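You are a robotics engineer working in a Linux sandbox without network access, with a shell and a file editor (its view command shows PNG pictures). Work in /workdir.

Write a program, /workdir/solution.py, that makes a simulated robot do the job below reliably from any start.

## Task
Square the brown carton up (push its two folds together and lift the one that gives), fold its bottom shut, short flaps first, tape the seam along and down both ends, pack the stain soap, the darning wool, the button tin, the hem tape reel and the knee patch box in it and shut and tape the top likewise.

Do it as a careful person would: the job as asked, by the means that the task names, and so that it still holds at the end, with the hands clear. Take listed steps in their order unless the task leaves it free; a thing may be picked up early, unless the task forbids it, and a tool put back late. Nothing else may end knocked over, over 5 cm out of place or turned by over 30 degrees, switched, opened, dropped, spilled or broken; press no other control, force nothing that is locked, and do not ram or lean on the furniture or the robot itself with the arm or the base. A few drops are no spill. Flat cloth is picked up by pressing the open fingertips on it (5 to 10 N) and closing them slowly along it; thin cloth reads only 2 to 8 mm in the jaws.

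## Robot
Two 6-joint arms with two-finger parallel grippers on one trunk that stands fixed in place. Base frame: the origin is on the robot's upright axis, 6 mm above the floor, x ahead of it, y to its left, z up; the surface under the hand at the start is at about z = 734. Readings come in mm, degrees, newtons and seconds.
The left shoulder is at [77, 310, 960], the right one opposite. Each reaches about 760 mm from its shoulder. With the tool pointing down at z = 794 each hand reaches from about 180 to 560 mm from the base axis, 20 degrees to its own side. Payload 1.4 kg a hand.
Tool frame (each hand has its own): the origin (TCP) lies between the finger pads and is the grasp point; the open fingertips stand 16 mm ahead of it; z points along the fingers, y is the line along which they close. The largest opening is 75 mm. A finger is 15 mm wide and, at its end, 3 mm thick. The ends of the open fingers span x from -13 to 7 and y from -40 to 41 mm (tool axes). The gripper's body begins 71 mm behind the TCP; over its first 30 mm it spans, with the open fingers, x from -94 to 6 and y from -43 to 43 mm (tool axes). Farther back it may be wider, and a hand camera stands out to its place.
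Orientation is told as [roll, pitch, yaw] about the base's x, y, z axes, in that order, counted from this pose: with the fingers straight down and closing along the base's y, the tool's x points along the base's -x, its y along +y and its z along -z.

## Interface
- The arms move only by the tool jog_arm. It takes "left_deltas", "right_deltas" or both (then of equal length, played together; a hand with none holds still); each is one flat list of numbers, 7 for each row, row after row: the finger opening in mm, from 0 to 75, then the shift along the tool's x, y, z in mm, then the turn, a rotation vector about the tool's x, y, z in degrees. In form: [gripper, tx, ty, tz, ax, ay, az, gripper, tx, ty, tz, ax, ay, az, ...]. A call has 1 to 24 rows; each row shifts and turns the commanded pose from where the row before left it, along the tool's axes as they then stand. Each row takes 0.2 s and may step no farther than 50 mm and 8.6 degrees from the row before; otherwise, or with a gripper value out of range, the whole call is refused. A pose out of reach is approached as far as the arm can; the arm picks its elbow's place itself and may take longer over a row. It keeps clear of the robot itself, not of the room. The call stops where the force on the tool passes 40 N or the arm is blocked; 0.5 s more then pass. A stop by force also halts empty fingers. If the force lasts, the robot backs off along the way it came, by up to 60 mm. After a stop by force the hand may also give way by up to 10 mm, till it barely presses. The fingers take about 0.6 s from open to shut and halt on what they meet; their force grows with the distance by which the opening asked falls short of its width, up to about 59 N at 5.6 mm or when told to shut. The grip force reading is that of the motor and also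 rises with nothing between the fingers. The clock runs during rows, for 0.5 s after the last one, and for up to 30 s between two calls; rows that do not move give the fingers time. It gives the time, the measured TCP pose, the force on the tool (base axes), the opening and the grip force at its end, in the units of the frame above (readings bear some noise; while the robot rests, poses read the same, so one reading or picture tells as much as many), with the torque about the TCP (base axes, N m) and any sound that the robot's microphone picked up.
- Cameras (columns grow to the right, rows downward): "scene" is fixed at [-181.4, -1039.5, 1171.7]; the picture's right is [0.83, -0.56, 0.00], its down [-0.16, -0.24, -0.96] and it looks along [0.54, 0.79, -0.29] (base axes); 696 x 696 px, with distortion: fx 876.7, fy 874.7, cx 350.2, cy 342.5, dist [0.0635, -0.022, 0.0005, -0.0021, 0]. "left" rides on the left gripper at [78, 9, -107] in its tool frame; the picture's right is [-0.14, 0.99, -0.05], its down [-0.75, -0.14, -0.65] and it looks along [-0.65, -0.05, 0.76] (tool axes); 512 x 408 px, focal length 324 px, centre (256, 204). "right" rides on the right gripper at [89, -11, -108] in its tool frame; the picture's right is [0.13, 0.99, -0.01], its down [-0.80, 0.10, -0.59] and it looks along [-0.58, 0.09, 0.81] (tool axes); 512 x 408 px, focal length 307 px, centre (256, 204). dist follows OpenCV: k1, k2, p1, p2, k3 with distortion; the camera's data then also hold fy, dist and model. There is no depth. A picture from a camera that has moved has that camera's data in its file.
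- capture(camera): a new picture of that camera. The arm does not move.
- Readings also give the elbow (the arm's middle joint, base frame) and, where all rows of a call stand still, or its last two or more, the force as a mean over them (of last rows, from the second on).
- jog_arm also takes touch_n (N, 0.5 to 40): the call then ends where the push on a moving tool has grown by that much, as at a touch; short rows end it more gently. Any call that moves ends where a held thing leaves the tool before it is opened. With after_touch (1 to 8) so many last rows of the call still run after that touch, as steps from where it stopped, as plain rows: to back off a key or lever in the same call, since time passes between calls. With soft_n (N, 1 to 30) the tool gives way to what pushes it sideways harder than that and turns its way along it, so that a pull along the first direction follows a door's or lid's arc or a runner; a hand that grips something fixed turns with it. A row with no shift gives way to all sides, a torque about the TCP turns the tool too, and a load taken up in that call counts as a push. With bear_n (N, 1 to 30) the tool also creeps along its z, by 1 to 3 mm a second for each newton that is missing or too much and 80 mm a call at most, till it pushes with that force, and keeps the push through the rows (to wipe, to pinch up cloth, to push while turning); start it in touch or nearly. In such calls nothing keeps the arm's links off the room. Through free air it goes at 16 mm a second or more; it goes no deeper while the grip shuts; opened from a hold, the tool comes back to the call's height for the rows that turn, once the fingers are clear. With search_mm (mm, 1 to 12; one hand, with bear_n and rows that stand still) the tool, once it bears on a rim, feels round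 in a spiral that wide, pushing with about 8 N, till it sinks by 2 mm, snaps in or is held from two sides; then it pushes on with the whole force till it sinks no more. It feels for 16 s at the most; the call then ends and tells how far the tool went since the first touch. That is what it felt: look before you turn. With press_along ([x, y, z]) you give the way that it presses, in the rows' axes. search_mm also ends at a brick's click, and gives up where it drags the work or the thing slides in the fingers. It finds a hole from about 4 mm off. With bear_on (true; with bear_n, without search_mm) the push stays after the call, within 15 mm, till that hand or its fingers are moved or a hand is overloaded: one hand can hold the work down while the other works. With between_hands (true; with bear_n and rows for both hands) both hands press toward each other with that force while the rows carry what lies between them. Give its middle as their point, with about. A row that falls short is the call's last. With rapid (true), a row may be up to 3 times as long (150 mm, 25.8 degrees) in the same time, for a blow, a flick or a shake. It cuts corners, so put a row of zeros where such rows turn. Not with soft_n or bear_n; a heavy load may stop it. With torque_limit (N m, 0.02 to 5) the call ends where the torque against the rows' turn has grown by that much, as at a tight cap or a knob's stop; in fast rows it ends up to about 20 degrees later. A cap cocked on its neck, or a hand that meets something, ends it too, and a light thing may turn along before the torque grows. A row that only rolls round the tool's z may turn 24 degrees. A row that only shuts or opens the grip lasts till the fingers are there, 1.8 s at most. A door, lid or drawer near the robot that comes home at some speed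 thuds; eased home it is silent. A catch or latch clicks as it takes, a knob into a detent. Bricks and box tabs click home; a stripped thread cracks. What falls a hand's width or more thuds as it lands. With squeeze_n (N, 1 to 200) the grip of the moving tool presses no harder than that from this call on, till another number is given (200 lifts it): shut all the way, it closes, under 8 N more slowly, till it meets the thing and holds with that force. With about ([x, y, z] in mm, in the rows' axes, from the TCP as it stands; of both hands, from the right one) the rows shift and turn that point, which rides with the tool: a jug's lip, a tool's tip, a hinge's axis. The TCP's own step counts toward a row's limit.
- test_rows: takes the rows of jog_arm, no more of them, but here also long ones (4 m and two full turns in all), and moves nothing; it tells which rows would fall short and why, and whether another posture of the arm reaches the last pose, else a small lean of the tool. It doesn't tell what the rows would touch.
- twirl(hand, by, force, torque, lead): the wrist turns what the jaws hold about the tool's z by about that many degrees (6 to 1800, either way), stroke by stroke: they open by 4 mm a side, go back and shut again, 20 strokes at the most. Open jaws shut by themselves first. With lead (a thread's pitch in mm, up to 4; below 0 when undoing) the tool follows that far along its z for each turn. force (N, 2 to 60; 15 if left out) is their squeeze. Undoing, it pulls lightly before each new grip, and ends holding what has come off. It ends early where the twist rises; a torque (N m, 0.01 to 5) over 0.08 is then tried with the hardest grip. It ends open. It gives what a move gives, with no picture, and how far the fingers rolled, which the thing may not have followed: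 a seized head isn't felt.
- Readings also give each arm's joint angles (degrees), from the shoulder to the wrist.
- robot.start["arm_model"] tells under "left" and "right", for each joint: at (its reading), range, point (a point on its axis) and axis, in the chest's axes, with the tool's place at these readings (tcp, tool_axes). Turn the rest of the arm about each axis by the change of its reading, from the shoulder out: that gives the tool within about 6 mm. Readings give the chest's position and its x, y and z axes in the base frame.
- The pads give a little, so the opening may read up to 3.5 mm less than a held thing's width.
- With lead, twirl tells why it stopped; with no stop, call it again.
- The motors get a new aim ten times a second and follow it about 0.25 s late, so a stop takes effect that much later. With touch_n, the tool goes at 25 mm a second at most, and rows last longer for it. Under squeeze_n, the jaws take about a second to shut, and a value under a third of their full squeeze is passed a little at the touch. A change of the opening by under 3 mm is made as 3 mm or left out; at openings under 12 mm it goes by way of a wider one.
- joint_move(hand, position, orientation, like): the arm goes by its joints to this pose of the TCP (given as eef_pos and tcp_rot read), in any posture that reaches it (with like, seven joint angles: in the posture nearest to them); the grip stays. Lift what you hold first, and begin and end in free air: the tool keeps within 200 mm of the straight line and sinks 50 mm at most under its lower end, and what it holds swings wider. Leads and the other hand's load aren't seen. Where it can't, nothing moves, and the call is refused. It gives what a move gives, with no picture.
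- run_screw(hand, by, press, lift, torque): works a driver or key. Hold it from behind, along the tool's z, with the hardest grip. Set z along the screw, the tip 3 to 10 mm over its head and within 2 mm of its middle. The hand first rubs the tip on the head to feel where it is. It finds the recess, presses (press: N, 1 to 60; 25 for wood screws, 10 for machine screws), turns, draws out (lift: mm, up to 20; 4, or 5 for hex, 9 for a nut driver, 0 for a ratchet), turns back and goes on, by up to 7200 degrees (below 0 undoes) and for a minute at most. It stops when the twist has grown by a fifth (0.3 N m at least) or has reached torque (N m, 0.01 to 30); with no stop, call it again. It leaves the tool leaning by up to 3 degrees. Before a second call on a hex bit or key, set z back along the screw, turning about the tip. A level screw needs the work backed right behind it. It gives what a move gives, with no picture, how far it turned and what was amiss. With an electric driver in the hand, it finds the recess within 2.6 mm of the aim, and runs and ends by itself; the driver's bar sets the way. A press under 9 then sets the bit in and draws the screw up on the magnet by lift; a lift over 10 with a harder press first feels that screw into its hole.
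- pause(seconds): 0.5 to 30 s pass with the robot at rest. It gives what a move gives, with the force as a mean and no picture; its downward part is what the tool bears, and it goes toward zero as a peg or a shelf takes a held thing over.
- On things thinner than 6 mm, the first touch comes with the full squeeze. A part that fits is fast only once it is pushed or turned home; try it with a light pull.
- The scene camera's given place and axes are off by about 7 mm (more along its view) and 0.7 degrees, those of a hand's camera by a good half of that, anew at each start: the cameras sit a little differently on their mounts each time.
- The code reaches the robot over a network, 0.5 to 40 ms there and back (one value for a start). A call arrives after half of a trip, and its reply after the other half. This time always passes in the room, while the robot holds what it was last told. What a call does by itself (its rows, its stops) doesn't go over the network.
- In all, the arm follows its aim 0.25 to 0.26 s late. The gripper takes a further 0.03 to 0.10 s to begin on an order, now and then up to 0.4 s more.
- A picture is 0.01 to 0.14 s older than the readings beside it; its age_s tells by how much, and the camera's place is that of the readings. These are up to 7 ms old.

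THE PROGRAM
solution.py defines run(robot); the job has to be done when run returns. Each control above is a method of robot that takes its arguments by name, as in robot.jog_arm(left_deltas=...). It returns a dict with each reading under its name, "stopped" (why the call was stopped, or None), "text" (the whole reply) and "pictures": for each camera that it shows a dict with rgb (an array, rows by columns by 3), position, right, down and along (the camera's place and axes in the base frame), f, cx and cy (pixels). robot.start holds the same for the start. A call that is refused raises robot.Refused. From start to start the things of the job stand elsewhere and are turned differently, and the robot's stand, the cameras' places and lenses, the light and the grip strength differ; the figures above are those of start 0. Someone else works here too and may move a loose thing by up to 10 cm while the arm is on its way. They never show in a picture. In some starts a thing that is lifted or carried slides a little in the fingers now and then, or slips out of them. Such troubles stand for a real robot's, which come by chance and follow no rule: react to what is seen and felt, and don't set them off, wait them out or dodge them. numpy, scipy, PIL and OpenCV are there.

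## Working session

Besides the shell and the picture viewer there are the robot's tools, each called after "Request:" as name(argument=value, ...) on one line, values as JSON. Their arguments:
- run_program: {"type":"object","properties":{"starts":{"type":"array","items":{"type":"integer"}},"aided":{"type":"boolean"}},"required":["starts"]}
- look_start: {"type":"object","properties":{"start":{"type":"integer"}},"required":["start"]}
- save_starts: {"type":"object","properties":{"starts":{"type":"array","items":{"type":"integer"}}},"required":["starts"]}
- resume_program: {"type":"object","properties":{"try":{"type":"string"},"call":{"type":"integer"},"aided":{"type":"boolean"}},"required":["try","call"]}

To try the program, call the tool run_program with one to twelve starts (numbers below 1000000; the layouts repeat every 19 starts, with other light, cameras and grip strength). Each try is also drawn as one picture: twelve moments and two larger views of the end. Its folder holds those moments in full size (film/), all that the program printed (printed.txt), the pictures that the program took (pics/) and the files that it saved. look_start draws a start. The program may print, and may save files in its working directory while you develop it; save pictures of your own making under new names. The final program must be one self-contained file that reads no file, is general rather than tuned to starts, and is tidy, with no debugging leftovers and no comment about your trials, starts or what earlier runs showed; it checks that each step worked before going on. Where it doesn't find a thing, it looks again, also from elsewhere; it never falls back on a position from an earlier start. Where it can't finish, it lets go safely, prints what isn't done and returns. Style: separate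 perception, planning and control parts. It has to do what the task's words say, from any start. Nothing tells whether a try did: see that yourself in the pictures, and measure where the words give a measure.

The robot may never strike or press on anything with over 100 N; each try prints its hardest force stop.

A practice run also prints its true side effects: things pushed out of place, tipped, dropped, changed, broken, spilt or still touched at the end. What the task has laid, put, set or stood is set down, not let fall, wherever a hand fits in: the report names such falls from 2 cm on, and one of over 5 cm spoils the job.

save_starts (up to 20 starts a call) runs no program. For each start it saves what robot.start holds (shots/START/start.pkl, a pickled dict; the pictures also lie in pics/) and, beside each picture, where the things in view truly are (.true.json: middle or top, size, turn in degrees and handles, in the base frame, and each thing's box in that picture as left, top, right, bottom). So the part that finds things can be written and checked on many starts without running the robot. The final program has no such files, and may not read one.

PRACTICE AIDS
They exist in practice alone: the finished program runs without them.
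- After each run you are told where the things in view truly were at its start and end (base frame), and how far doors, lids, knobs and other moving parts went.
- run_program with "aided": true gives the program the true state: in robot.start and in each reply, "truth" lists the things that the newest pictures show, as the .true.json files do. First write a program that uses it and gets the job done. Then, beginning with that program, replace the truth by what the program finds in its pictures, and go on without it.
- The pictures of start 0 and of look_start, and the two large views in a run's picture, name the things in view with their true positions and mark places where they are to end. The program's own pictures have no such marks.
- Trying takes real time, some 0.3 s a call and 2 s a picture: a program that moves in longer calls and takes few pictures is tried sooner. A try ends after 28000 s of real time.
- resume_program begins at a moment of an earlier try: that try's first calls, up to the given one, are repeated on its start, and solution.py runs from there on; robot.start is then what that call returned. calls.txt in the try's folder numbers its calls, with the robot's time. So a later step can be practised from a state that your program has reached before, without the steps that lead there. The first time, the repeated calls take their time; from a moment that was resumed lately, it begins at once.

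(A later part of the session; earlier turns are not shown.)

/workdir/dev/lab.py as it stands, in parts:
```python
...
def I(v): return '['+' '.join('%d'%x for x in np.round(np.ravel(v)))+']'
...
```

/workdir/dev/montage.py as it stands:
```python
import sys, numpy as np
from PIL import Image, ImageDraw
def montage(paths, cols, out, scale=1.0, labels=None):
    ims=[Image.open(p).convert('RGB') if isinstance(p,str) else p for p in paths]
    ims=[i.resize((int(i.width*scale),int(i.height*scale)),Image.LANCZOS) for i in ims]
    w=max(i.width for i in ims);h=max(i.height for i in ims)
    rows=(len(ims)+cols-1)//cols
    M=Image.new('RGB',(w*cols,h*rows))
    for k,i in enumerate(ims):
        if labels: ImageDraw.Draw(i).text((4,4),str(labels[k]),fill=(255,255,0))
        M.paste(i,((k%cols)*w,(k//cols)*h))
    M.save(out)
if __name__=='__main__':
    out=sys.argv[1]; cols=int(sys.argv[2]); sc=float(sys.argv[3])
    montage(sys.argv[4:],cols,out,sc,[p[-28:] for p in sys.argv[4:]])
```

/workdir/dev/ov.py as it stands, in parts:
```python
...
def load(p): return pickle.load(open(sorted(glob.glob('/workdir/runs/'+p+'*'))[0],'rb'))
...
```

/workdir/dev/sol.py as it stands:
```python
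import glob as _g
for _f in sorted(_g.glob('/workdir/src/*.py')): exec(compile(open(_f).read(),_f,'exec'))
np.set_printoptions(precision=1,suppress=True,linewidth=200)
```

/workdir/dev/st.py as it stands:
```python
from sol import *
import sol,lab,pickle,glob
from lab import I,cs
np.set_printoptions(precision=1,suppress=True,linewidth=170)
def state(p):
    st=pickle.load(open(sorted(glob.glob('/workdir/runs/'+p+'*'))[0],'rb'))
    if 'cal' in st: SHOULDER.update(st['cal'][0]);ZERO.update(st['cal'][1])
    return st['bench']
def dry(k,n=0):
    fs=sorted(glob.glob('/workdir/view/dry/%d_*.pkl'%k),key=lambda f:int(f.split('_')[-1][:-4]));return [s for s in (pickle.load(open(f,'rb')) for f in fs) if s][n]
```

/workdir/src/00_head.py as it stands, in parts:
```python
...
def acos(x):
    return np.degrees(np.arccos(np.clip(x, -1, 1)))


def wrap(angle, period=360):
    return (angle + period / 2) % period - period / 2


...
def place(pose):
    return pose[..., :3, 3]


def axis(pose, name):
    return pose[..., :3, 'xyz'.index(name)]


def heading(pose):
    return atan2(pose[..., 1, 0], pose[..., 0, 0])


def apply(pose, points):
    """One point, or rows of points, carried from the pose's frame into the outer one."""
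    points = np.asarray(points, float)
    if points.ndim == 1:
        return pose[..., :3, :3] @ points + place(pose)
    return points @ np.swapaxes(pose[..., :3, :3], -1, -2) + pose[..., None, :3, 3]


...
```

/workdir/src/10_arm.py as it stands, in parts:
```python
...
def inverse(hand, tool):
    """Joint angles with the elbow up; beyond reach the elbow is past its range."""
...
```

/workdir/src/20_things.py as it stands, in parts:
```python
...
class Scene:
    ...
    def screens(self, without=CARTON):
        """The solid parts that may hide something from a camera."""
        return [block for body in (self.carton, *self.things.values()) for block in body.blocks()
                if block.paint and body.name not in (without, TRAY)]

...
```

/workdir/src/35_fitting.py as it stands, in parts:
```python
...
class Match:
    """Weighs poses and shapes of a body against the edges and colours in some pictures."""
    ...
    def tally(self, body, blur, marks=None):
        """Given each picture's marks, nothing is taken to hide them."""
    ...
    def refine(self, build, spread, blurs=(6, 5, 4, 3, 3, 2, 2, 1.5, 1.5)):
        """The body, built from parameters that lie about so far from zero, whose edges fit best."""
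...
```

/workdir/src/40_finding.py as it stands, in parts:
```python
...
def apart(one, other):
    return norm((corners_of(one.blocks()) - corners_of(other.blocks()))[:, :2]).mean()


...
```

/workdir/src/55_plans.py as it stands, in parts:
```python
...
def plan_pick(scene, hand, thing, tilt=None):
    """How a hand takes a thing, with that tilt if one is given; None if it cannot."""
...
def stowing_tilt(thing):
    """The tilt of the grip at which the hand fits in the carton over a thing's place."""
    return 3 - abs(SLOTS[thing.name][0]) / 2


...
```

Request:
run_program(starts=[110,111,112,113,114,115,116,117], aided=true)

```text
start 110: the program ran to its end; ended at 1819 s after 868 calls; force stops 0; side effects: none; picture: runs/076_start110/film.png
truly, at the start (base frame, mm): brown carton middle [484.0, -26.0, 739.0], turned -86.0 degrees; stain soap middle [343.0, 260.0, 758.0], turned 78.0 degrees; brown carton inside top [440.0, -29.0, 816.0], turned -86.0 degrees; darning wool middle [426.0, 162.0, 764.0], turned -152.0 degrees; button tin middle [346.0, 158.0, 757.0], turned -164.0 degrees; hem tape reel middle [425.0, 247.0, 758.0], turned 105.0 degrees; knee patch box middle [516.0, 197.0, 755.0], turned -19.0 degrees; goods board middle [433.0, 205.0, 741.0], turned -84.0 degrees; brown carton front bottom flap middle [396.0, -33.0, 739.0], turned to 0.0 degrees (shut 90.0, open 0.0); brown carton left bottom flap middle [397.0, 3.0, 746.0], turned to 0.0 degrees (shut 90.0, open 0.0); brown carton back bottom flap middle [407.0, -182.0, 749.0], turned to 0.0 degrees (shut 90.0, open 0.0); brown carton left wall middle [481.0, 9.0, 746.0], turned to 2.0 degrees (shut 90.0, open 0.0); brown carton right bottom flap middle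 [414.0, -217.0, 742.0], turned to -0.0 degrees (shut 90.0, open 0.0); brown carton back wall middle [496.0, -175.0, 749.0], turned to 178.0 degrees (shut 90.0, open 0.0); brown carton left top flap middle [566.0, 16.0, 746.0], turned to 0.0 degrees (shut 90.0, open 0.0); brown carton right wall middle [498.0, -211.0, 742.0], turned to 2.0 degrees (shut 90.0, open 0.0)
truly, at the end (base frame, mm): brown carton middle [451.0, -85.0, 790.0], turned 3.0 degrees; brown carton left top flap middle [385.0, -165.0, 837.0], turned to 90.1 degrees (shut 90.0, open 0.0); brown carton back top flap middle [465.0, -200.0, 841.0], turned to 90.3 degrees (shut 90.0, open 0.0); goods board middle [433.0, 205.0, 741.0], turned -84.0 degrees; brown carton left wall middle [348.0, -169.0, 790.0], turned to 87.5 degrees (shut 90.0, open 0.0); brown carton back wall middle [467.0, -238.0, 790.0], turned to 92.5 degrees (shut 90.0, open 0.0); brown carton front top flap middle [454.0, -123.0, 841.0], turned to 90.3 degrees (shut 90.0, open 0.0); red tape gun middle [548.0, -469.0, 767.0], turned 3.0 degrees
truly, parts that move: brown carton front bottom flap turns from 90 (shut) to 0 (open) degrees: 0 at the start, -5 to 90.5 on the way, 90 at the end; brown carton left bottom flap turns from 90 (shut) to 0 (open) degrees: 0 at the start, 0 to 155 on the way, 89.7 at the end; brown carton back bottom flap turns from 90 (shut) to 0 (open) degrees: 0 at the start, -9.6 to 90.4 on the way, 90 at the end; brown carton left wall turns from 90 (shut) to 0 (open) degrees: 2 at the start, 2 to 135 on the way, 87.5 at the end; brown carton right bottom flap turns from 90 (shut) to 0 (open) degrees: -0 at the start, -0 to 154 on the way, 89.7 at the end; brown carton back wall turns from 90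 (shut) to 0 (open) degrees: 178 at the start, 45 to 178 on the way, 92.5 at the end; brown carton left top flap turns from 90 (shut) to 0 (open) degrees: 0 at the start, -1.4 to 146.3 on the way, 90.1 at the end; brown carton right wall turns from 90 (shut) to 0 (open) degrees: 2 at the start, 2 to 135 on the way, 87.5 at the end
470 Setback: the fingers did not get round the darning wool.
866 The carton is packed and sealed.

start 111: the program ran to its end; ended at 1741 s after 823 calls; force stops 0; side effects: none; picture: runs/076_start111/film.png
truly, at the start (base frame, mm): stain soap middle [485.0, 70.0, 758.0], turned -114.0 degrees; brown carton inside top [470.0, -192.0, 816.0], turned -62.0 degrees; darning wool middle [406.0, 144.0, 764.0], turned -109.0 degrees; button tin middle [380.0, 80.0, 757.0], turned 62.0 degrees; hem tape reel middle [519.0, 144.0, 758.0], turned 68.0 degrees; knee patch box middle [599.0, 106.0, 755.0], turned 24.0 degrees; brown carton left bottom flap middle [417.0, -180.0, 746.0], turned to 0.0 degrees (shut 90.0, open 0.0); brown carton front bottom flap middle [431.0, -213.0, 740.0], turned to 0.0 degrees (shut 90.0, open 0.0); brown carton left wall middle [492.0, -139.0, 746.0], turned to 2.0 degrees (shut 90.0, open 0.0); brown carton left top flap middle [567.0, -99.0, 746.0], turned to 0.0 degrees (shut 90.0, open 0.0); brown carton back bottom flap middle [502.0, -344.0, 749.0], turned to 0.0 degrees (shut 90.0, open 0.0); brown carton front top flap middle [587.0, -128.0, 740.0], turned to 0.0 degrees (shut 90.0, open 0.0); brown carton back wall middle [580.0, -302.0, 749.0], turned to 178.0 degrees (shut 90.0, open 0.0); brown carton right bottom flap middle [522.0, -373.0, 742.0], turned to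 -0.0 degrees (shut 90.0, open 0.0); brown carton right wall middle [597.0, -333.0, 742.0], turned to 2.0 degrees (shut 90.0, open 0.0); brown carton back top flap middle [658.0, -260.0, 749.0], turned to 0.0 degrees (shut 90.0, open 0.0)
truly, at the end (base frame, mm): brown carton middle [479.0, -96.0, 790.0], turned 2.0 degrees; brown carton left top flap middle [411.0, -174.0, 837.0], turned to 90.0 degrees (shut 90.0, open 0.0); brown carton back top flap middle [489.0, -211.0, 841.0], turned to 90.3 degrees (shut 90.0, open 0.0); brown carton left wall middle [373.0, -177.0, 790.0], turned to 87.5 degrees (shut 90.0, open 0.0); brown carton back wall middle [490.0, -250.0, 790.0], turned to 92.5 degrees (shut 90.0, open 0.0); red tape gun middle [449.0, -531.0, 767.0], turned -29.0 degrees; brown carton front top flap middle [480.0, -135.0, 841.0], turned to 90.3 degrees (shut 90.0, open 0.0); brown carton right top flap middle [558.0, -172.0, 837.0], turned to 90.1 degrees (shut 90.0, open 0.0); brown carton back bottom flap middle [489.0, -211.0, 740.0], turned to 90.0 degrees (shut 90.0, open 0.0); goods board middle [496.0, 116.0, 741.0], turned -90.0 degrees
truly, parts that move: brown carton left bottom flap turns from 90 (shut) to 0 (open) degrees: 0 at the start, 0 to 151.8 on the way, 89.7 at the end; brown carton front bottom flap turns from 90 (shut) to 0 (open) degrees: 0 at the start, -2.9 to 90.4 on the way, 90 at the end; brown carton left wall turns from 90 (shut) to 0 (open) degrees: 2 at the start, 2 to 135 on the way, 87.5 at the end; brown carton left top flap turns from 90 (shut) to 0 (open) degrees: 0 at the start, -1.5 to 146.3 on the way, 90 at the end; brown carton back bottom flap turns from 90 (shut) to 0 (open) degrees: 0 at the start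, -10.2 to 90.4 on the way, 90 at the end; brown carton front top flap turns from 90 (shut) to 0 (open) degrees: 0 at the start, -2.2 to 90.4 on the way, 90.3 at the end; brown carton back wall turns from 90 (shut) to 0 (open) degrees: 178 at the start, 45 to 178 on the way, 92.5 at the end; brown carton right bottom flap turns from 90 (shut) to 0 (open) degrees: -0 at the start, -0 to 151.7 on the way, 89.7 at the end
821 The carton is packed and sealed.

start 112: the program ran to its end; ended at 1735 s after 806 calls; force stops 0; side effects: none; picture: runs/076_start112/film.png
truly, at the start (base frame, mm): stain soap middle [552.0, 25.0, 765.0], turned 116.0 degrees; brown carton inside top [416.0, -274.0, 824.0], turned -82.0 degrees; darning wool middle [460.0, -3.0, 771.0], turned 54.0 degrees; button tin middle [363.0, 1.0, 765.0], turned -107.0 degrees; hem tape reel middle [461.0, 111.0, 765.0], turned 20.0 degrees; knee patch box middle [378.0, 88.0, 762.0], turned -180.0 degrees; brown carton left bottom flap middle [372.0, -245.0, 753.0], turned to 0.0 degrees (shut 90.0, open 0.0); brown carton front bottom flap middle [372.0, -280.0, 747.0], turned to 0.0 degrees (shut 90.0, open 0.0); brown carton left wall middle [456.0, -234.0, 753.0], turned to 2.0 degrees (shut 90.0, open 0.0); brown carton back bottom flap middle [392.0, -429.0, 756.0], turned to 0.0 degrees (shut 90.0, open 0.0); brown carton left top flap middle [540.0, -222.0, 753.0], turned to 0.0 degrees (shut 90.0, open 0.0); brown carton front top flap middle [548.0, -257.0, 747.0], turned to 0.0 degrees (shut 90.0, open 0.0); brown carton back wall middle [480.0, -417.0, 756.0], turned to 178.0 degrees (shut 90.0, open 0.0); brown carton right bottom flap middle [401.0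, -463.0, 749.0], turned to -0.0 degrees (shut 90.0, open 0.0); brown carton right wall middle [485.0, -452.0, 749.0], turned to 2.0 degrees (shut 90.0, open 0.0); brown carton back top flap middle [568.0, -405.0, 756.0], turned to 0.0 degrees (shut 90.0, open 0.0)
truly, at the end (base frame, mm): brown carton middle [482.0, -93.0, 797.0], turned 1.0 degrees; brown carton left top flap middle [413.0, -170.0, 844.0], turned to 90.0 degrees (shut 90.0, open 0.0); brown carton back top flap middle [491.0, -208.0, 848.0], turned to 90.3 degrees (shut 90.0, open 0.0); brown carton left wall middle [375.0, -172.0, 797.0], turned to 87.4 degrees (shut 90.0, open 0.0); brown carton back wall middle [491.0, -246.0, 797.0], turned to 92.6 degrees (shut 90.0, open 0.0); brown carton front top flap middle [483.0, -131.0, 848.0], turned to 90.3 degrees (shut 90.0, open 0.0); red tape gun middle [408.0, -636.0, 774.0], turned -24.0 degrees; brown carton back bottom flap middle [491.0, -208.0, 747.0], turned to 90.0 degrees (shut 90.0, open 0.0)
truly, parts that move: brown carton left bottom flap turns from 90 (shut) to 0 (open) degrees: 0 at the start, 0 to 152.4 on the way, 89.7 at the end; brown carton front bottom flap turns from 90 (shut) to 0 (open) degrees: 0 at the start, -3 to 90.4 on the way, 90 at the end; brown carton left wall turns from 90 (shut) to 0 (open) degrees: 2 at the start, 2 to 135 on the way, 87.4 at the end; brown carton back bottom flap turns from 90 (shut) to 0 (open) degrees: 0 at the start, -10.4 to 90.4 on the way, 90 at the end; brown carton left top flap turns from 90 (shut) to 0 (open) degrees: 0 at the start, -1.4 to 146.4 on the way, 90 at the end; brown carton front top flap turns from 90 (shut) to 0 (open) degrees: 0 at the start, -0.9 to 90.4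 on the way, 90.3 at the end; brown carton back wall turns from 90 (shut) to 0 (open) degrees: 178 at the start, 45 to 178 on the way, 92.6 at the end; brown carton right bottom flap turns from 90 (shut) to 0 (open) degrees: -0 at the start, -0.1 to 150.6 on the way, 89.7 at the end
804 The carton is packed and sealed.

start 113: the program ran to its end; ended at 1763 s after 826 calls; force stops 0; side effects: none; picture: runs/076_start113/film.png
truly, at the start (base frame, mm): stain soap middle [422.0, 54.0, 759.0], turned -92.0 degrees; brown carton inside top [391.0, -277.0, 817.0], turned -91.0 degrees; darning wool middle [478.0, -37.0, 765.0], turned -136.0 degrees; button tin middle [393.0, -18.0, 758.0], turned 170.0 degrees; hem tape reel middle [502.0, 55.0, 759.0], turned 165.0 degrees; knee patch box middle [588.0, -9.0, 756.0], turned 116.0 degrees; brown carton front bottom flap middle [347.0, -277.0, 740.0], turned to 0.0 degrees (shut 90.0, open 0.0); brown carton left bottom flap middle [351.0, -242.0, 747.0], turned to 0.0 degrees (shut 90.0, open 0.0); brown carton back bottom flap middle [345.0, -427.0, 750.0], turned to 0.0 degrees (shut 90.0, open 0.0); brown carton left wall middle [436.0, -243.0, 747.0], turned to 2.0 degrees (shut 90.0, open 0.0); brown carton right bottom flap middle [349.0, -462.0, 743.0], turned to -0.0 degrees (shut 90.0, open 0.0); brown carton back wall middle [434.0, -428.0, 750.0], turned to 178.0 degrees (shut 90.0, open 0.0); brown carton right wall middle [434.0, -463.0, 743.0], turned to 2.0 degrees (shut 90.0, open 0.0); brown carton left top flap middle [521.0, -244.0, 747.0], turned to 0.0 degrees (shut 90.0, open 0.0); brown carton front top flap middle [525.0, -279.0, 740.0], turned to 0.0 degrees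 (shut 90.0, open 0.0); brown carton back top flap middle [523.0, -429.0, 750.0], turned to 0.0 degrees (shut 90.0, open 0.0)
truly, at the end (base frame, mm): brown carton middle [480.0, -296.0, 791.0], turned 173.0 degrees; brown carton right top flap middle [413.0, -209.0, 838.0], turned to 90.0 degrees (shut 90.0, open 0.0); brown carton front top flap middle [485.0, -258.0, 842.0], turned to 90.3 degrees (shut 90.0, open 0.0); brown carton right wall middle [375.0, -207.0, 791.0], turned to 87.4 degrees (shut 90.0, open 0.0); brown carton back top flap middle [487.0, -181.0, 842.0], turned to 90.3 degrees (shut 90.0, open 0.0); red tape gun middle [311.0, -659.0, 768.0], turned -7.0 degrees; brown carton back wall middle [492.0, -143.0, 791.0], turned to 92.6 degrees (shut 90.0, open 0.0)
truly, parts that move: brown carton front bottom flap turns from 90 (shut) to 0 (open) degrees: 0 at the start, -5.5 to 90.4 on the way, 90 at the end; brown carton left bottom flap turns from 90 (shut) to 0 (open) degrees: 0 at the start, -0.2 to 153.6 on the way, 89.7 at the end; brown carton back bottom flap turns from 90 (shut) to 0 (open) degrees: 0 at the start, -16.6 to 90.4 on the way, 90 at the end; brown carton left wall turns from 90 (shut) to 0 (open) degrees: 2 at the start, 2 to 135 on the way, 87.4 at the end; brown carton right bottom flap turns from 90 (shut) to 0 (open) degrees: -0 at the start, -0 to 153.3 on the way, 89.7 at the end; brown carton back wall turns from 90 (shut) to 0 (open) degrees: 178 at the start, 45 to 178 on the way, 92.6 at the end; brown carton right wall turns from 90 (shut) to 0 (open) degrees: 2 at the start, 2 to 135 on the way, 87.4 at the end; brown carton left top flap turns from 90 (shut) to 0 (open) degrees: 0 at the start, -3.4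 to 153.1 on the way, 91.5 at the end
540 Setback: the hem tape reel may have moved.
823 The carton is packed and sealed.

start 114: the program ran to its end; ended at 1883 s after 880 calls; force stops 0; side effects: none; picture: runs/076_start114/film.png
truly, at the start (base frame, mm): brown carton middle [496.0, -139.0, 735.0], turned -72.0 degrees; stain soap middle [551.0, 109.0, 753.0], turned -174.0 degrees; brown carton inside top [454.0, -152.0, 812.0], turned -72.0 degrees; darning wool middle [459.0, 69.0, 759.0], turned 110.0 degrees; button tin middle [356.0, 53.0, 753.0], turned -112.0 degrees; hem tape reel middle [458.0, 171.0, 753.0], turned 121.0 degrees; knee patch box middle [358.0, 139.0, 750.0], turned -122.0 degrees; brown carton left bottom flap middle [405.0, -131.0, 742.0], turned to 0.0 degrees (shut 90.0, open 0.0); brown carton front bottom flap middle [412.0, -166.0, 735.0], turned to 0.0 degrees (shut 90.0, open 0.0); brown carton left wall middle [486.0, -105.0, 742.0], turned to 2.0 degrees (shut 90.0, open 0.0); brown carton back bottom flap middle [458.0, -308.0, 744.0], turned to 0.0 degrees (shut 90.0, open 0.0); brown carton right bottom flap middle [472.0, -341.0, 738.0], turned to -0.0 degrees (shut 90.0, open 0.0); brown carton back wall middle [542.0, -281.0, 744.0], turned to 178.0 degrees (shut 90.0, open 0.0); brown carton left top flap middle [567.0, -79.0, 742.0], turned to 0.0 degrees (shut 90.0, open 0.0); brown carton front top flap middle [581.0, -111.0, 735.0], turned to 0.0 degrees (shut 90.0, open 0.0); brown carton right wall middle [553.0, -315.0, 738.0], turned to 2.0 degrees (shut 90.0, open 0.0)
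truly, at the end (base frame, mm): brown carton middle [480.0, -108.0, 786.0], turned -1.0 degrees; brown carton left top flap middle [408.0, -183.0, 832.0], turned to 90.0 degrees (shut 90.0, open 0.0); brown carton back top flap middle [485.0, -224.0, 836.0], turned to 90.3 degrees (shut 90.0, open 0.0); brown carton left wall middle [370.0, -184.0, 786.0], turned to 87.4 degrees (shut 90.0, open 0.0); brown carton back wall middle [484.0, -262.0, 786.0], turned to 92.6 degrees (shut 90.0, open 0.0); brown carton front top flap middle [479.0, -146.0, 836.0], turned to 90.3 degrees (shut 90.0, open 0.0); red tape gun middle [492.0, -555.0, 762.0], turned -6.0 degrees; goods board middle [461.0, 110.0, 736.0], turned -85.0 degrees; brown carton back bottom flap middle [485.0, -224.0, 735.0], turned to 90.0 degrees (shut 90.0, open 0.0)
truly, parts that move: brown carton left bottom flap turns from 90 (shut) to 0 (open) degrees: 0 at the start, 0 to 152.7 on the way, 89.7 at the end; brown carton front bottom flap turns from 90 (shut) to 0 (open) degrees: 0 at the start, -3.7 to 90.4 on the way, 90 at the end; brown carton left wall turns from 90 (shut) to 0 (open) degrees: 2 at the start, 2 to 135 on the way, 87.4 at the end; brown carton back bottom flap turns from 90 (shut) to 0 (open) degrees: 0 at the start, -11 to 90.4 on the way, 90 at the end; brown carton right bottom flap turns from 90 (shut) to 0 (open) degrees: -0 at the start, -0.1 to 151.3 on the way, 89.7 at the end; brown carton back wall turns from 90 (shut) to 0 (open) degrees: 178 at the start, 45 to 178 on the way, 92.6 at the end; brown carton left top flap turns from 90 (shut) to 0 (open) degrees: 0 at the start, -1.5 to 146.4 on the way, 90 at the end; brown carton front top flap turns from 90 (shut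) to 0 (open) degrees: 0 at the start, -1.9 to 90.4 on the way, 90.3 at the end
449 Setback: the stain soap may have moved.
877 The carton is packed and sealed.

start 115: the program ran to its end; ended at 1793 s after 824 calls; force stops 0; side effects: none; picture: runs/076_start115/film.png
truly, at the start (base frame, mm): stain soap middle [466.0, 32.0, 763.0], turned -96.0 degrees; brown carton inside top [409.0, -153.0, 821.0], turned -117.0 degrees; darning wool middle [561.0, 55.0, 769.0], turned 8.0 degrees; button tin middle [335.0, 49.0, 762.0], turned 97.0 degrees; hem tape reel middle [454.0, 135.0, 763.0], turned -34.0 degrees; knee patch box middle [373.0, 132.0, 760.0], turned -39.0 degrees; brown carton front bottom flap middle [370.0, -133.0, 745.0], turned to 0.0 degrees (shut 90.0, open 0.0); brown carton left bottom flap middle [389.0, -104.0, 751.0], turned to 0.0 degrees (shut 90.0, open 0.0); brown carton back bottom flap middle [302.0, -267.0, 754.0], turned to 0.0 degrees (shut 90.0, open 0.0); brown carton left wall middle [465.0, -142.0, 751.0], turned to 2.0 degrees (shut 90.0, open 0.0); brown carton right bottom flap middle [290.0, -300.0, 747.0], turned to -0.0 degrees (shut 90.0, open 0.0); brown carton back wall middle [381.0, -307.0, 754.0], turned to 178.0 degrees (shut 90.0, open 0.0); brown carton right wall middle [365.0, -339.0, 747.0], turned to 2.0 degrees (shut 90.0, open 0.0); brown carton left top flap middle [541.0, -181.0, 751.0], turned to 0.0 degrees (shut 90.0, open 0.0); brown carton front top flap middle [528.0, -214.0, 745.0], turned to 0.0 degrees (shut 90.0, open 0.0); brown carton back top flap middle [460.0, -348.0, 754.0], turned to 0.0 degrees (shut 90.0, open 0.0)
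truly, at the end (base frame, mm): brown carton middle [465.0, -82.0, 795.0], turned 2.0 degrees; brown carton left top flap middle [397.0, -160.0, 842.0], turned to 90.1 degrees (shut 90.0, open 0.0); brown carton back top flap middle [476.0, -197.0, 846.0], turned to 90.3 degrees (shut 90.0, open 0.0); brown carton left wall middle [359.0, -163.0, 795.0], turned to 87.5 degrees (shut 90.0, open 0.0); brown carton back wall middle [477.0, -235.0, 795.0], turned to 92.5 degrees (shut 90.0, open 0.0); red tape gun middle [410.0, -593.0, 772.0], turned 0.0 degrees; brown carton front top flap middle [466.0, -120.0, 846.0], turned to 90.3 degrees (shut 90.0, open 0.0); brown carton right top flap middle [545.0, -157.0, 841.0], turned to 91.4 degrees (shut 90.0, open 0.0); brown carton back bottom flap middle [476.0, -197.0, 745.0], turned to 90.0 degrees (shut 90.0, open 0.0); goods board middle [457.0, 82.0, 746.0], turned -94.0 degrees
truly, parts that move: brown carton front bottom flap turns from 90 (shut) to 0 (open) degrees: 0 at the start, -3.4 to 90.4 on the way, 90 at the end; brown carton left bottom flap turns from 90 (shut) to 0 (open) degrees: 0 at the start, 0 to 152.7 on the way, 89.7 at the end; brown carton back bottom flap turns from 90 (shut) to 0 (open) degrees: 0 at the start, -10.5 to 90.4 on the way, 90 at the end; brown carton left wall turns from 90 (shut) to 0 (open) degrees: 2 at the start, 2 to 135 on the way, 87.5 at the end; brown carton right bottom flap turns from 90 (shut) to 0 (open) degrees: -0 at the start, -0 to 153.9 on the way, 89.7 at the end; brown carton back wall turns from 90 (shut) to 0 (open) degrees: 178 at the start, 45 to 178 on the way, 92.5 at the end; brown carton right wall turns from 90 (shut) to 0 (open) degrees: 2 at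 the start, 2 to 135 on the way, 87.5 at the end; brown carton left top flap turns from 90 (shut) to 0 (open) degrees: 0 at the start, -1.5 to 146.4 on the way, 90.1 at the end
426 Setback: a move was cut short (stopped in row 7 (right hand): the held thing left the tool; the commanded pose is now the measured one).
822 The carton is packed and sealed.

start 116: the program ran to its end; ended at 1012 s after 486 calls; force stops 0; side effects: none; picture: runs/076_start116/film.png
truly, at the start (base frame, mm): brown carton middle [492.0, -182.0, 745.0], turned -104.0 degrees; stain soap middle [464.0, 35.0, 764.0], turned -59.0 degrees; brown carton inside top [449.0, -172.0, 822.0], turned -104.0 degrees; darning wool middle [369.0, 96.0, 770.0], turned -112.0 degrees; button tin middle [374.0, 11.0, 763.0], turned 32.0 degrees; hem tape reel middle [453.0, 136.0, 764.0], turned 9.0 degrees; knee patch box middle [564.0, 79.0, 761.0], turned -171.0 degrees; goods board middle [472.0, 73.0, 747.0], turned -75.0 degrees; brown carton front bottom flap middle [406.0, -162.0, 745.0], turned to 0.0 degrees (shut 90.0, open 0.0); brown carton left bottom flap middle [418.0, -128.0, 752.0], turned to 0.0 degrees (shut 90.0, open 0.0); brown carton back bottom flap middle [370.0, -307.0, 754.0], turned to 0.0 degrees (shut 90.0, open 0.0); brown carton right bottom flap middle [366.0, -342.0, 748.0], turned to -0.0 degrees (shut 90.0, open 0.0); brown carton left wall middle [500.0, -148.0, 752.0], turned to 2.0 degrees (shut 90.0, open 0.0); brown carton back wall middle [457.0, -328.0, 754.0], turned to 178.0 degrees (shut 90.0, open 0.0); brown carton right wall middle [448.0, -362.0, 748.0], turned to 2.0 degrees (shut 90.0, open 0.0); brown carton left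 top flap middle [583.0, -168.0, 752.0], turned to 0.0 degrees (shut 90.0, open 0.0)
truly, at the end (base frame, mm): brown carton middle [513.0, -188.0, 796.0], turned -84.0 degrees; darning wool middle [363.0, 97.0, 770.0], turned -114.0 degrees; button tin middle [374.0, 13.0, 763.0], turned 32.0 degrees; knee patch box middle [564.0, 80.0, 761.0], turned -172.0 degrees; brown carton right top flap middle [449.0, -311.0, 881.0], turned to -0.0 degrees (shut 90.0, open 0.0); brown carton back top flap middle [361.0, -211.0, 885.0], turned to 0.1 degrees (shut 90.0, open 0.0); brown carton right wall middle [449.0, -311.0, 796.0], turned to 87.4 degrees (shut 90.0, open 0.0); brown carton back wall middle [361.0, -211.0, 796.0], turned to 92.6 degrees (shut 90.0, open 0.0); brown carton front top flap middle [513.0, -188.0, 885.0], turned to -0.4 degrees (shut 90.0, open 0.0); brown carton right bottom flap middle [443.0, -273.0, 749.0], turned to 89.9 degrees (shut 90.0, open 0.0); brown carton left top flap middle [425.0, -87.0, 881.0], turned to -1.4 degrees (shut 90.0, open 0.0); red tape gun middle [431.0, -589.0, 773.0], turned -1.0 degrees; brown carton back bottom flap middle [399.0, -207.0, 745.0], turned to 90.2 degrees (shut 90.0, open 0.0); brown carton left wall middle [425.0, -88.0, 796.0], turned to 87.4 degrees (shut 90.0, open 0.0); goods board middle [472.0, 74.0, 747.0], turned -75.0 degrees
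truly, parts that move: brown carton front bottom flap turns from 90 (shut) to 0 (open) degrees: 0 at the start, -4.6 to 90.4 on the way, 90.2 at the end; brown carton left bottom flap turns from 90 (shut) to 0 (open) degrees: 0 at the start, 0 to 153.5 on the way, 89.9 at the end; brown carton back bottom flap turns from 90 (shut) to 0 (open) degrees: 0 at the start, -18 to 90.4 on the way, 90.2 at the end; brown carton right bottom flap turns from 90 (shut) to 0 (open) degrees: -0 at the start, -0 to 152.8 on the way, 89.9 at the end; brown carton left wall turns from 90 (shut) to 0 (open) degrees: 2 at the start, 2 to 135 on the way, 87.4 at the end; brown carton back wall turns from 90 (shut) to 0 (open) degrees: 178 at the start, 45 to 178 on the way, 92.6 at the end; brown carton right wall turns from 90 (shut) to 0 (open) degrees: 2 at the start, 2 to 135 on the way, 87.4 at the end; brown carton left top flap turns from 90 (shut) to 0 (open) degrees: 0 at the start, -1.6 to 0 on the way, -1.4 at the end
464 Setback: the carton may have moved.
465 Setback: no posture was found to put the darning wool in the carton.
466 Setback: no posture was found to put the darning wool in the carton.
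467 Setback: no posture was found to put the darning wool in the carton.
468 Setback: no posture was found to put the darning wool in the carton.
469 Setback: no posture was found to put the darning wool in the carton.
470 Setback: no posture was found to put the darning wool in the carton.
471 Setback: no posture was found to put the darning wool in the carton.
472 Setback: no posture was found to put the darning wool in the carton.
473 Setback: no posture was found to put the darning wool in the carton.
473 Not done: pack the goods, fold the top shut, tape the top (the darning wool is not in the carton).

start 117: the program ran to its end; ended at 1107 s after 518 calls; force stops 0; side effects: none; picture: runs/076_start117/film.png
truly, at the start (base frame, mm): brown carton middle [419.0, -223.0, 745.0], turned -99.0 degrees; stain soap middle [578.0, 30.0, 763.0], turned 43.0 degrees; brown carton inside top [375.0, -216.0, 822.0], turned -99.0 degrees; darning wool middle [480.0, -8.0, 769.0], turned 47.0 degrees; button tin middle [387.0, -15.0, 763.0], turned -169.0 degrees; hem tape reel middle [507.0, 75.0, 763.0], turned 131.0 degrees; knee patch box middle [390.0, 68.0, 760.0], turned -131.0 degrees; brown carton left bottom flap middle [341.0, -175.0, 752.0], turned to 0.0 degrees (shut 90.0, open 0.0); brown carton front bottom flap middle [332.0, -209.0, 745.0], turned to 0.0 degrees (shut 90.0, open 0.0); brown carton left wall middle [425.0, -188.0, 752.0], turned to 2.0 degrees (shut 90.0, open 0.0); brown carton back bottom flap middle [307.0, -356.0, 754.0], turned to 0.0 degrees (shut 90.0, open 0.0); brown carton back wall middle [395.0, -371.0, 754.0], turned to 178.0 degrees (shut 90.0, open 0.0); brown carton right bottom flap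 middle [305.0, -392.0, 748.0], turned to -0.0 degrees (shut 90.0, open 0.0); brown carton left top flap middle [509.0, -202.0, 752.0], turned to 0.0 degrees (shut 90.0, open 0.0); brown carton front top flap middle [507.0, -237.0, 745.0], turned to 0.0 degrees (shut 90.0, open 0.0); brown carton right wall middle [389.0, -406.0, 748.0], turned to 2.0 degrees (shut 90.0, open 0.0)
truly, at the end (base frame, mm): brown carton middle [508.0, -225.0, 796.0], turned -85.0 degrees; darning wool middle [481.0, 5.0, 774.0], turned 7.0 degrees; button tin middle [387.0, -15.0, 763.0], turned -169.0 degrees; hem tape reel middle [507.0, 76.0, 763.0], turned 132.0 degrees; knee patch box middle [390.0, 68.0, 760.0], turned -131.0 degrees; brown carton back top flap middle [356.0, -245.0, 885.0], turned to -0.2 degrees (shut 90.0, open 0.0); brown carton right top flap middle [442.0, -346.0, 881.0], turned to -0.0 degrees (shut 90.0, open 0.0); brown carton back wall middle [356.0, -245.0, 796.0], turned to 92.5 degrees (shut 90.0, open 0.0); brown carton right wall middle [442.0, -347.0, 796.0], turned to 87.5 degrees (shut 90.0, open 0.0); brown carton front top flap middle [507.0, -225.0, 885.0], turned to 1.1 degrees (shut 90.0, open 0.0); brown carton left top flap middle [422.0, -123.0, 881.0], turned to -0.8 degrees (shut 90.0, open 0.0); brown carton back bottom flap middle [394.0, -242.0, 745.0], turned to 90.2 degrees (shut 90.0, open 0.0); red tape gun middle [357.0, -620.0, 772.0], turned -3.0 degrees; brown carton left wall middle [422.0, -124.0, 796.0], turned to 87.5 degrees (shut 90.0, open 0.0); brown carton front bottom flap middle [470.0, -229.0, 745.0], turned to 90.2 degrees (shut 90.0, open 0.0)
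truly, parts that move: brown carton left bottom flap turns from 90 (shut) to 0 (open) degrees: 0 at the start, -1.2 to 152.2 on the way, 89.9 at the end; brown carton front bottom flap turns from 90 (shut) to 0 (open) degrees: 0 at the start, -3 to 90.4 on the way, 90.2 at the end; brown carton left wall turns from 90 (shut) to 0 (open) degrees: 2 at the start, 2 to 135 on the way, 87.5 at the end; brown carton back bottom flap turns from 90 (shut) to 0 (open) degrees: 0 at the start, -19.8 to 90.4 on the way, 90.2 at the end; brown carton back wall turns from 90 (shut) to 0 (open) degrees: 178 at the start, 45 to 178 on the way, 92.5 at the end; brown carton right bottom flap turns from 90 (shut) to 0 (open) degrees: -0 at the start, -0 to 150.7 on the way, 89.9 at the end; brown carton left top flap turns from 90 (shut) to 0 (open) degrees: 0 at the start, -0.8 to 0.6 on the way, -0.8 at the end; brown carton front top flap turns from 90 (shut) to 0 (open) degrees: 0 at the start, -0.5 to 2 on the way, 1.1 at the end
459 Setback: the fingers missed the darning wool.
468 Setback: the darning wool was not found.
474 Setback: the darning wool was not found.
480 Setback: the darning wool was not found.
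486 Setback: the darning wool was not found.
492 Setback: the darning wool was not found.
498 Setback: the darning wool was not found.
504 Setback: the darning wool was not found.
510 Setback: the darning wool was not found.
516 Setback: the darning wool was not found.
516 Not done: pack the goods, fold the top shut, tape the top (the darning wool is not in the carton).
```

```bash
cd /workdir; dev/g 076 117 450 462 | head -30; dev/g 076 110 460 482 | head -40;  dev/g 076 116 436 466 "take|held|true|find" | head -34
```

```text
450 == find_thing [455 -179 762] y92 
      true [460 -178 765] y92
MARK 450 darning wool
451 go:44 L[430 16 906] m[1 -2 2] F[-1 0 1] g72
452 == find_thing [478 12 767] y-44 
      true [482 11 769] y-44
453 park:47 L[315 322 1065] m[1 2 0] F[0 0 0] g72
454 go:44 R[480 9 838] m[-1 1 2] F[0 1 -2] g69
455 == stillre [489 9 762] y-45 
      true [482 11 769] y-44
456 take:7 R[485 13 763] m[-3 -4 3] F[-1 -1 4] g69
457 take:8 R[481 10 759] m[0 -1 6] F[-1 -2 8] g69
458 take:11 R[480 10 758] m[1 -1 7] F[-1 -1 7] g39
459 take:13 R[480 10 758] m[1 -1 7] F[-1 -1 7] g68
!! Setback: the fingers missed the darning wool.
460 back_off:65 R[481 7 824] m[-1 1 2] F[-1 -1 6] g68
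MARK 460 darning wool
462 park:47 R[286 -402 1059] m[3 -2 2] F[0 0 0] g68
460 == find_thing None 
      true [450 -151 759] y97
MARK 460 darning wool
462 park:47 R[284 -417 1074] m[3 -2 5] F[0 0 1] g75
463 go:44 L[355 177 901] m[3 -1 1] F[0 0 0] g75
464 == find_thing [423 169 759] y-60 
      true [427 168 764] y-60
465 park:47 L[313 328 1082] m[0 -1 -1] F[0 0 0] g75
467 go:44 R[425 166 832] m[1 0 1] F[1 1 -2] g68
468 == stillre [416 168 756] y-60 
      true [427 168 764] y-60
469 take:7 R[426 168 795] m[-1 -2 -37] F[4 5 -10] g68
470 take:8 R[428 170 795] m[-3 -4 -37] F[5 7 -14] g68
!! Setback: the fingers did not get round the darning wool.
471 back_off:61 R[432 176 798] m[-3 -6 -3] F[1 1 -3] g68
472 back_off:65 R[418 162 854] m[-3 0 0] F[1 1 -2] g68
MARK 472 darning wool
474 park:47 R[286 -418 1080] m[0 -2 -1] F[0 0 0] g68
475 go:44 L[358 182 901] m[-1 0 1] F[0 0 1] g75
476 == find_thing [430 178 760] y-61 
      true [434 176 764] y-61
477 go:44 L[432 177 833] m[0 -3 0] F[0 0 0] g68
478 == stillre [431 177 755] y-61 
      true [434 176 764] y-61
479 take:7 L[433 177 758] m[-1 -2 0] F[0 0 -1] g68
480 take:8 L[430 176 756] m[1 -2 2] F[0 -1 1] g68
481 take:11 L[431 176 756] m[1 -1 2] F[0 0 1] g48
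482 take:18 L[431 176 756] m[1 -1 7] F[0 0 3] g48 held[4 -2 4]
437 == find_thing None 
      true [457 -164 765] y96
439 == find_thing None 
      true [457 -164 765] y96
441 == find_thing None 
      true [457 -164 765] y96
445 == find_thing [367 98 765] y-24 
      true [369 98 770] y-23
      true [369 98 770] y-23
450 take:7 R[369 94 764] m[2 2 0] F[0 0 0] g70
451 take:8 R[369 94 760] m[2 2 5] F[0 0 1] g70
452 take:11 R[369 93 757] m[2 3 7] F[0 0 2] g48
453 take:18 R[368 92 757] m[3 4 11] F[0 0 4] g48 held[2 0 4]
454 take:18 R[372 97 773] m[-1 -1 0] F[0 1 -3] g48 held[2 0 3]
455 take:19 R[372 98 845] m[-2 -2 -5] F[0 1 -3] g48 held[-1 1 4]
456 == find_held [369 99 851] y-26 
      true [368 100 857] y-26 was [369 100 853] y-26
459 go:44 R[401 -211 964] m[-2 4 0] F[0 0 1] g48 held[0 -1 6]
      true C[437 -199 796] y96 u[-1 0 0 0]
461 go:44 R[282 -293 987] m[0 2 0] F[0 0 0] g48 held[-2 -2 4]
464 == find_carton C[435 -199 789] y96 u[70 0 -1 -2] 
      true C[437 -199 796] y96 u[-1 0 0 0]
465 == find_held [280 -296 991] y55 
      true [278 -298 998] y55 was [279 -296 994] y55
466 == find_held [280 -296 991] y55 
      true [278 -298 998] y55 was [280 -296 991] y55
```

```bash
cd /workdir; cat dev/ov.py; ls runs/076_start116/d_046*; dev/py dev/ov.py 0.8 3 076_start116/d_0460 076_start116/d_0464 076_start117/d_0455 076_start110/d_0468
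```

```text
"""overlay of truth (and optional found) on dumped views"""
from lab import *
from PIL import Image
from montage import montage
EDG=[(i,j) for i in range(8) for j in range(i) if np.abs(CORNERS[i]-CORNERS[j]).sum()==2]
def draw(im,view,blocks,col,s):
    for b in blocks:
        if b.drum:
            a=np.arange(0,361,15);L=[apply(b.pose,vec(cos(a),sin(a),z)*b.half) for z in(-1,1)]
        else: c=apply(b.pose,CORNERS*b.half);L=[np.linspace(c[i],c[j],8) for i,j in EDG]
        for l in L:
            l=l[(l-place(view.pose))@axis(view.pose,'z')>30]
            if len(l)>1: cv2.polylines(im,[np.int32(((view.project(l)+.5)*s-.5)*8)],False,col,1,cv2.LINE_AA,3)
def bl(x):
    if isinstance(x,Scene): return x.carton.blocks()+[b for t in x.things.values() for b in t.blocks()]
    return x.blocks() if hasattr(x,'blocks') else []
def show(items,s=1,cols=3,out='a'):
    ims=[]
    for v,*bs in items:
        im=cv2.resize(v.rgb,None,fx=s,fy=s,interpolation=cv2.INTER_CUBIC if s>1 else cv2.INTER_AREA)
        for b,c in zip(bs,((0,255,0),(255,0,255),(0,200,255))): draw(im,v,bl(b),c,s)
        ims.append(Image.fromarray(im[::-1,::-1]))
    montage(ims,cols,'/workdir/view/%s.png'%out,1,['%d%s'%(i,it[0].hand[0]) for i,it in enumerate(items)])
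def load(p): return pickle.load(open(sorted(glob.glob('/workdir/runs/'+p+'*'))[0],'rb'))
if __name__=='__main__':
    it=[]
    for p in sys.argv[3:]:
        a,t=load(p);it+=[(v,t if bl(t) else a[2] if len(a)>2 else None) for v in a[0]]
    show(it,float(sys.argv[1]),int(sys.argv[2]))
runs/076_start116/d_0460_still_there.pkl
runs/076_start116/d_0464_find_carton.pkl
runs/076_start116/d_0465_find_held.pkl
runs/076_start116/d_0466_find_held.pkl
runs/076_start116/d_0467_find_held.pkl
runs/076_start116/d_0468_find_held.pkl
runs/076_start116/d_0469_find_held.pkl
```

View /workdir/view/a.png

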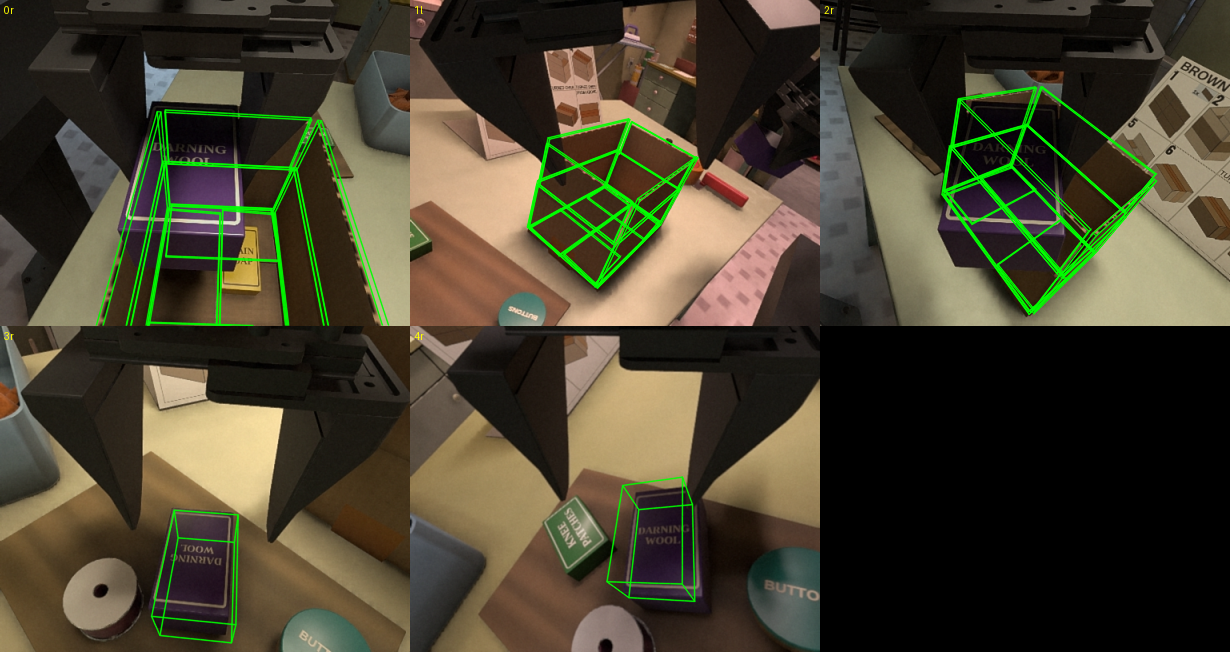

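```bash
cd /workdir; cat > /tmp/a.py <<'E'
from st import *
import ov
for r,s,d in (('076_start117','s_0450','d_0455'),('076_start110','s_0460','d_0468'),('076_start116','s_0441','d_0449')):
    state(r+'/'+s);a,t=ov.load(r+'/'+d);sc=a[1];th=a[2]
    p=plan_pick(sc,'right',th,stowing_tilt(th))
    if p:
      for w in p.way: print(I(place(w)),'q',I(inverse('right',w)),'lean %.0f'%(90-acos(axis(w,'y')[2])),'tips',[I(apply(inv(th.pose)@w,TIP+Y*k*34)) for k in(-1,1)])
E
dev/py /tmp/a.py; grep -E "^45[4-9] " runs/076_start117/lag.txt | cut -c1-150;  dev/py dev/ov.py 0.8 3 076_start117/d_0468
```

```text
[477 13 781] q [33 68 -48 65 2 74] lean 0 tips ['[4 -34 -1]', '[4 34 -1]']
[476 14 817] q [33 67 -52 71 2 75] lean 0 tips ['[3 -34 34]', '[3 34 34]']
[473 14 857] q [33 61 -50 72 2 74] lean 3 tips ['[1 -34 73]', '[0 33 76]']
[418 169 774] q [49 73 -51 56 -7 106] lean 19 tips ['[4 -32 -12]', '[4 32 10]']
[418 169 808] q [49 70 -51 59 -7 105] lean 20 tips ['[4 -31 22]', '[3 32 46]']
[417 168 848] q [49 64 -49 59 -7 102] lean 22 tips ['[6 -31 61]', '[2 32 87]']
[365 99 780] q [48 66 -42 65 0 75] lean -0 tips ['[4 -34 -1]', '[4 34 -1]']
[365 99 815] q [48 64 -47 71 0 75] lean -0 tips ['[4 -34 34]', '[4 34 34]']
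[364 98 855] q [48 60 -47 75 0 76] lean 2 tips ['[2 -35 73]', '[4 33 75]']
454 1 1 0 32.9 61.3 -51.5 72.6 2.0 73.8 0.63 0.775 -0.137 0.604 -0.653 -0.543 0.45 2.018 -1.051 1.079 -1.018 -0.85 0.0 0.0 0.0
456 1 0 0 32.7 67.4 -46.1 62.2 1.8 74.6 -0.039 2.058 -0.732 1.317 -0.916 0.436 -0.079 2.06 1.038 -1.055 -1.017 0.295 0.0 0.0 0.0
457 1 0 0 32.7 67.4 -45.4 62.5 1.4 74.6 -0.252 1.719 -1.468 2.626 -0.635 0.213 -0.079 2.06 1.038 -1.055 -1.013 0.295 -0.584 -0.789 1.286
458 1 0 0 32.8 67.4 -45.2 62.3 1.4 74.7 -0.139 2.058 -1.632 1.217 -0.512 0.336 -0.079 2.06 1.038 -1.055 -1.013 0.295 0.0 0.0 0.0
459 1 0 0 32.8 67.4 -45.2 62.3 1.4 74.7 -0.139 2.058 -1.632 1.217 -0.512 0.336 -0.079 2.06 1.038 -1.055 -1.013 0.295 0.0 0.0 0.0
```

View /workdir/view/a.png

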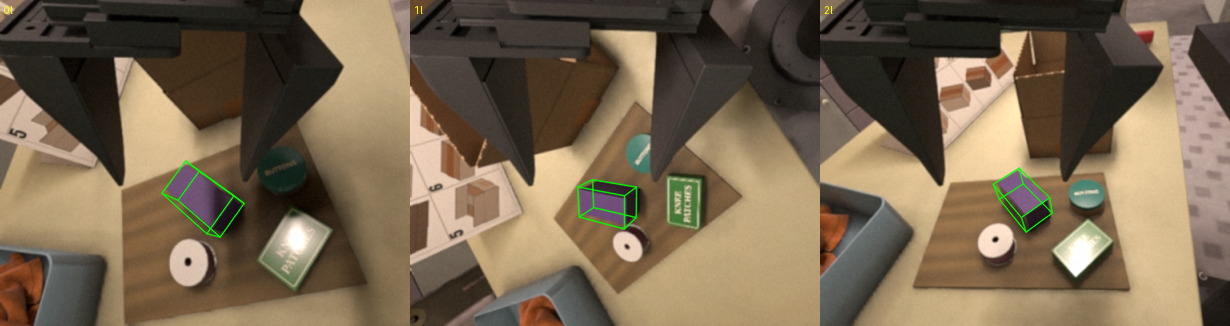

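```bash
cd /workdir; cat > /tmp/a.py <<'E'
from st import *
import ov
for f in sorted(glob.glob('runs/076*/d_*_still_there.pkl')):
    a,t=pickle.load(open(f,'rb'))
    views,scene,body,carried=a
    if not(carried and body.name==CARTON): continue
    match = Match(views, body, scene.palette, [*scene.screens(body.name), *carried])
    found = match.refine(partial(nudged, body), (6, 6, 2, .5, .5, 3), (9, 8, 7, 6, 5, 4, 3, 3))
    hit, length = np.ravel(match.tally(found, 3))[:2]
    print(f[14:24],'%.0f %.2f'%(apart(found,body),hit/length),int(length),I(place(body.pose)-place(t.pose)),I(place(found.pose)-place(t.pose)),'%.0f %.0f'%(wrap(heading(body.pose)-heading(t.pose)),wrap(heading(found.pose)-heading(t.pose))),end=' | ' if hash(f)%2 else '\n')
E
dev/py /tmp/a.py
```

```text
110/d_0445 3 0.92 592 [-3 -3 -6] [-3 -1 -8] -1 -0 | 110/d_0507 6 0.89 623 [-6 -5 -3] [-1 -1 -9] 1 1 | 110/d_0541 3 0.78 666 [2 -1 -3] [-1 0 -9] 1 -0 | 110/d_0586 1 0.86 520 [-1 0 -3] [-2 0 -7] -0 -0
110/d_0633 4 0.77 684 [-6 0 -3] [-2 -1 -9] 0 0
111/d_0427 1 0.90 525 [-4 0 -5] [-5 1 -5] -0 -0 | 111/d_0463 4 0.75 711 [-5 -2 -4] [-2 0 -8] -1 -0
111/d_0493 5 0.86 619 [2 0 -4] [-3 0 -7] -0 1 | 111/d_0540 3 0.84 595 [-2 0 -4] [0 -1 -5] 0 -1 | 111/d_0589 3 0.85 628 [0 1 -4] [-3 -1 -7] -1 -0 | 112/d_0448 4 0.88 564 [-6 -1 -5] [-7 3 -5] -0 -1
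112/d_0480 9 0.88 807 [-8 -6 -3] [-3 0 -8] 1 0 | 112/d_0510 6 0.87 608 [2 0 -3] [-4 0 -6] -0 0 | 112/d_0541 1 0.88 583 [-3 0 -3] [-2 0 -3] 0 0 | 112/d_0569 2 0.86 679 [-3 1 -3] [-4 -1 -4] -0 -0
113/d_0456 2 0.83 709 [-3 0 -7] [-5 0 -5] 0 -0
113/d_0490 4 0.79 798 [-4 -1 -3] [-2 1 -9] 0 0
113/d_0518 4 0.79 667 [2 1 -3] [-1 2 -8] 0 1 | 113/d_0556 4 0.89 667 [-1 2 -3] [-1 -1 -5] 1 -0
113/d_0588 2 0.69 621 [-5 0 -3] [-3 0 -7] -0 0 | 114/d_0465 6 0.95 384 [-5 1 -4] [-1 4 -6] -0 2 | 114/d_0515 7 0.83 476 [-5 -3 -4] [2 -2 -7] 2 1 | 114/d_0543 3 0.91 443 [2 -2 -4] [-1 0 -4] 1 1 | 114/d_0590 4 0.89 436 [-1 0 -4] [1 1 -5] 1 -1
114/d_0633 3 0.83 504 [-4 1 -4] [-1 4 -5] -1 -1 | 115/d_0444 1 0.91 567 [-4 0 -5] [-4 1 -5] 0 0 | 115/d_0498 9 0.81 945 [-3 -9 -2] [-2 0 -7] 2 1
115/d_0530 3 0.86 597 [0 0 -2] [-3 -1 -4] 1 1
115/d_0557 2 0.92 627 [-3 -1 -2] [-2 0 -3] 1 -0 | 115/d_0585 2 0.87 693 [-5 0 -2] [-3 1 -4] -0 0
116/d_0426 4 0.89 436 [-2 2 -4] [-1 5 -6] -0 1
116/d_0460 13 0.84 576 [-12 -5 -3] [-1 -1 -6] 0 0 | 117/d_0436 4 0.93 425 [-4 -1 -5] [-4 3 -5] -0 1 | 
```

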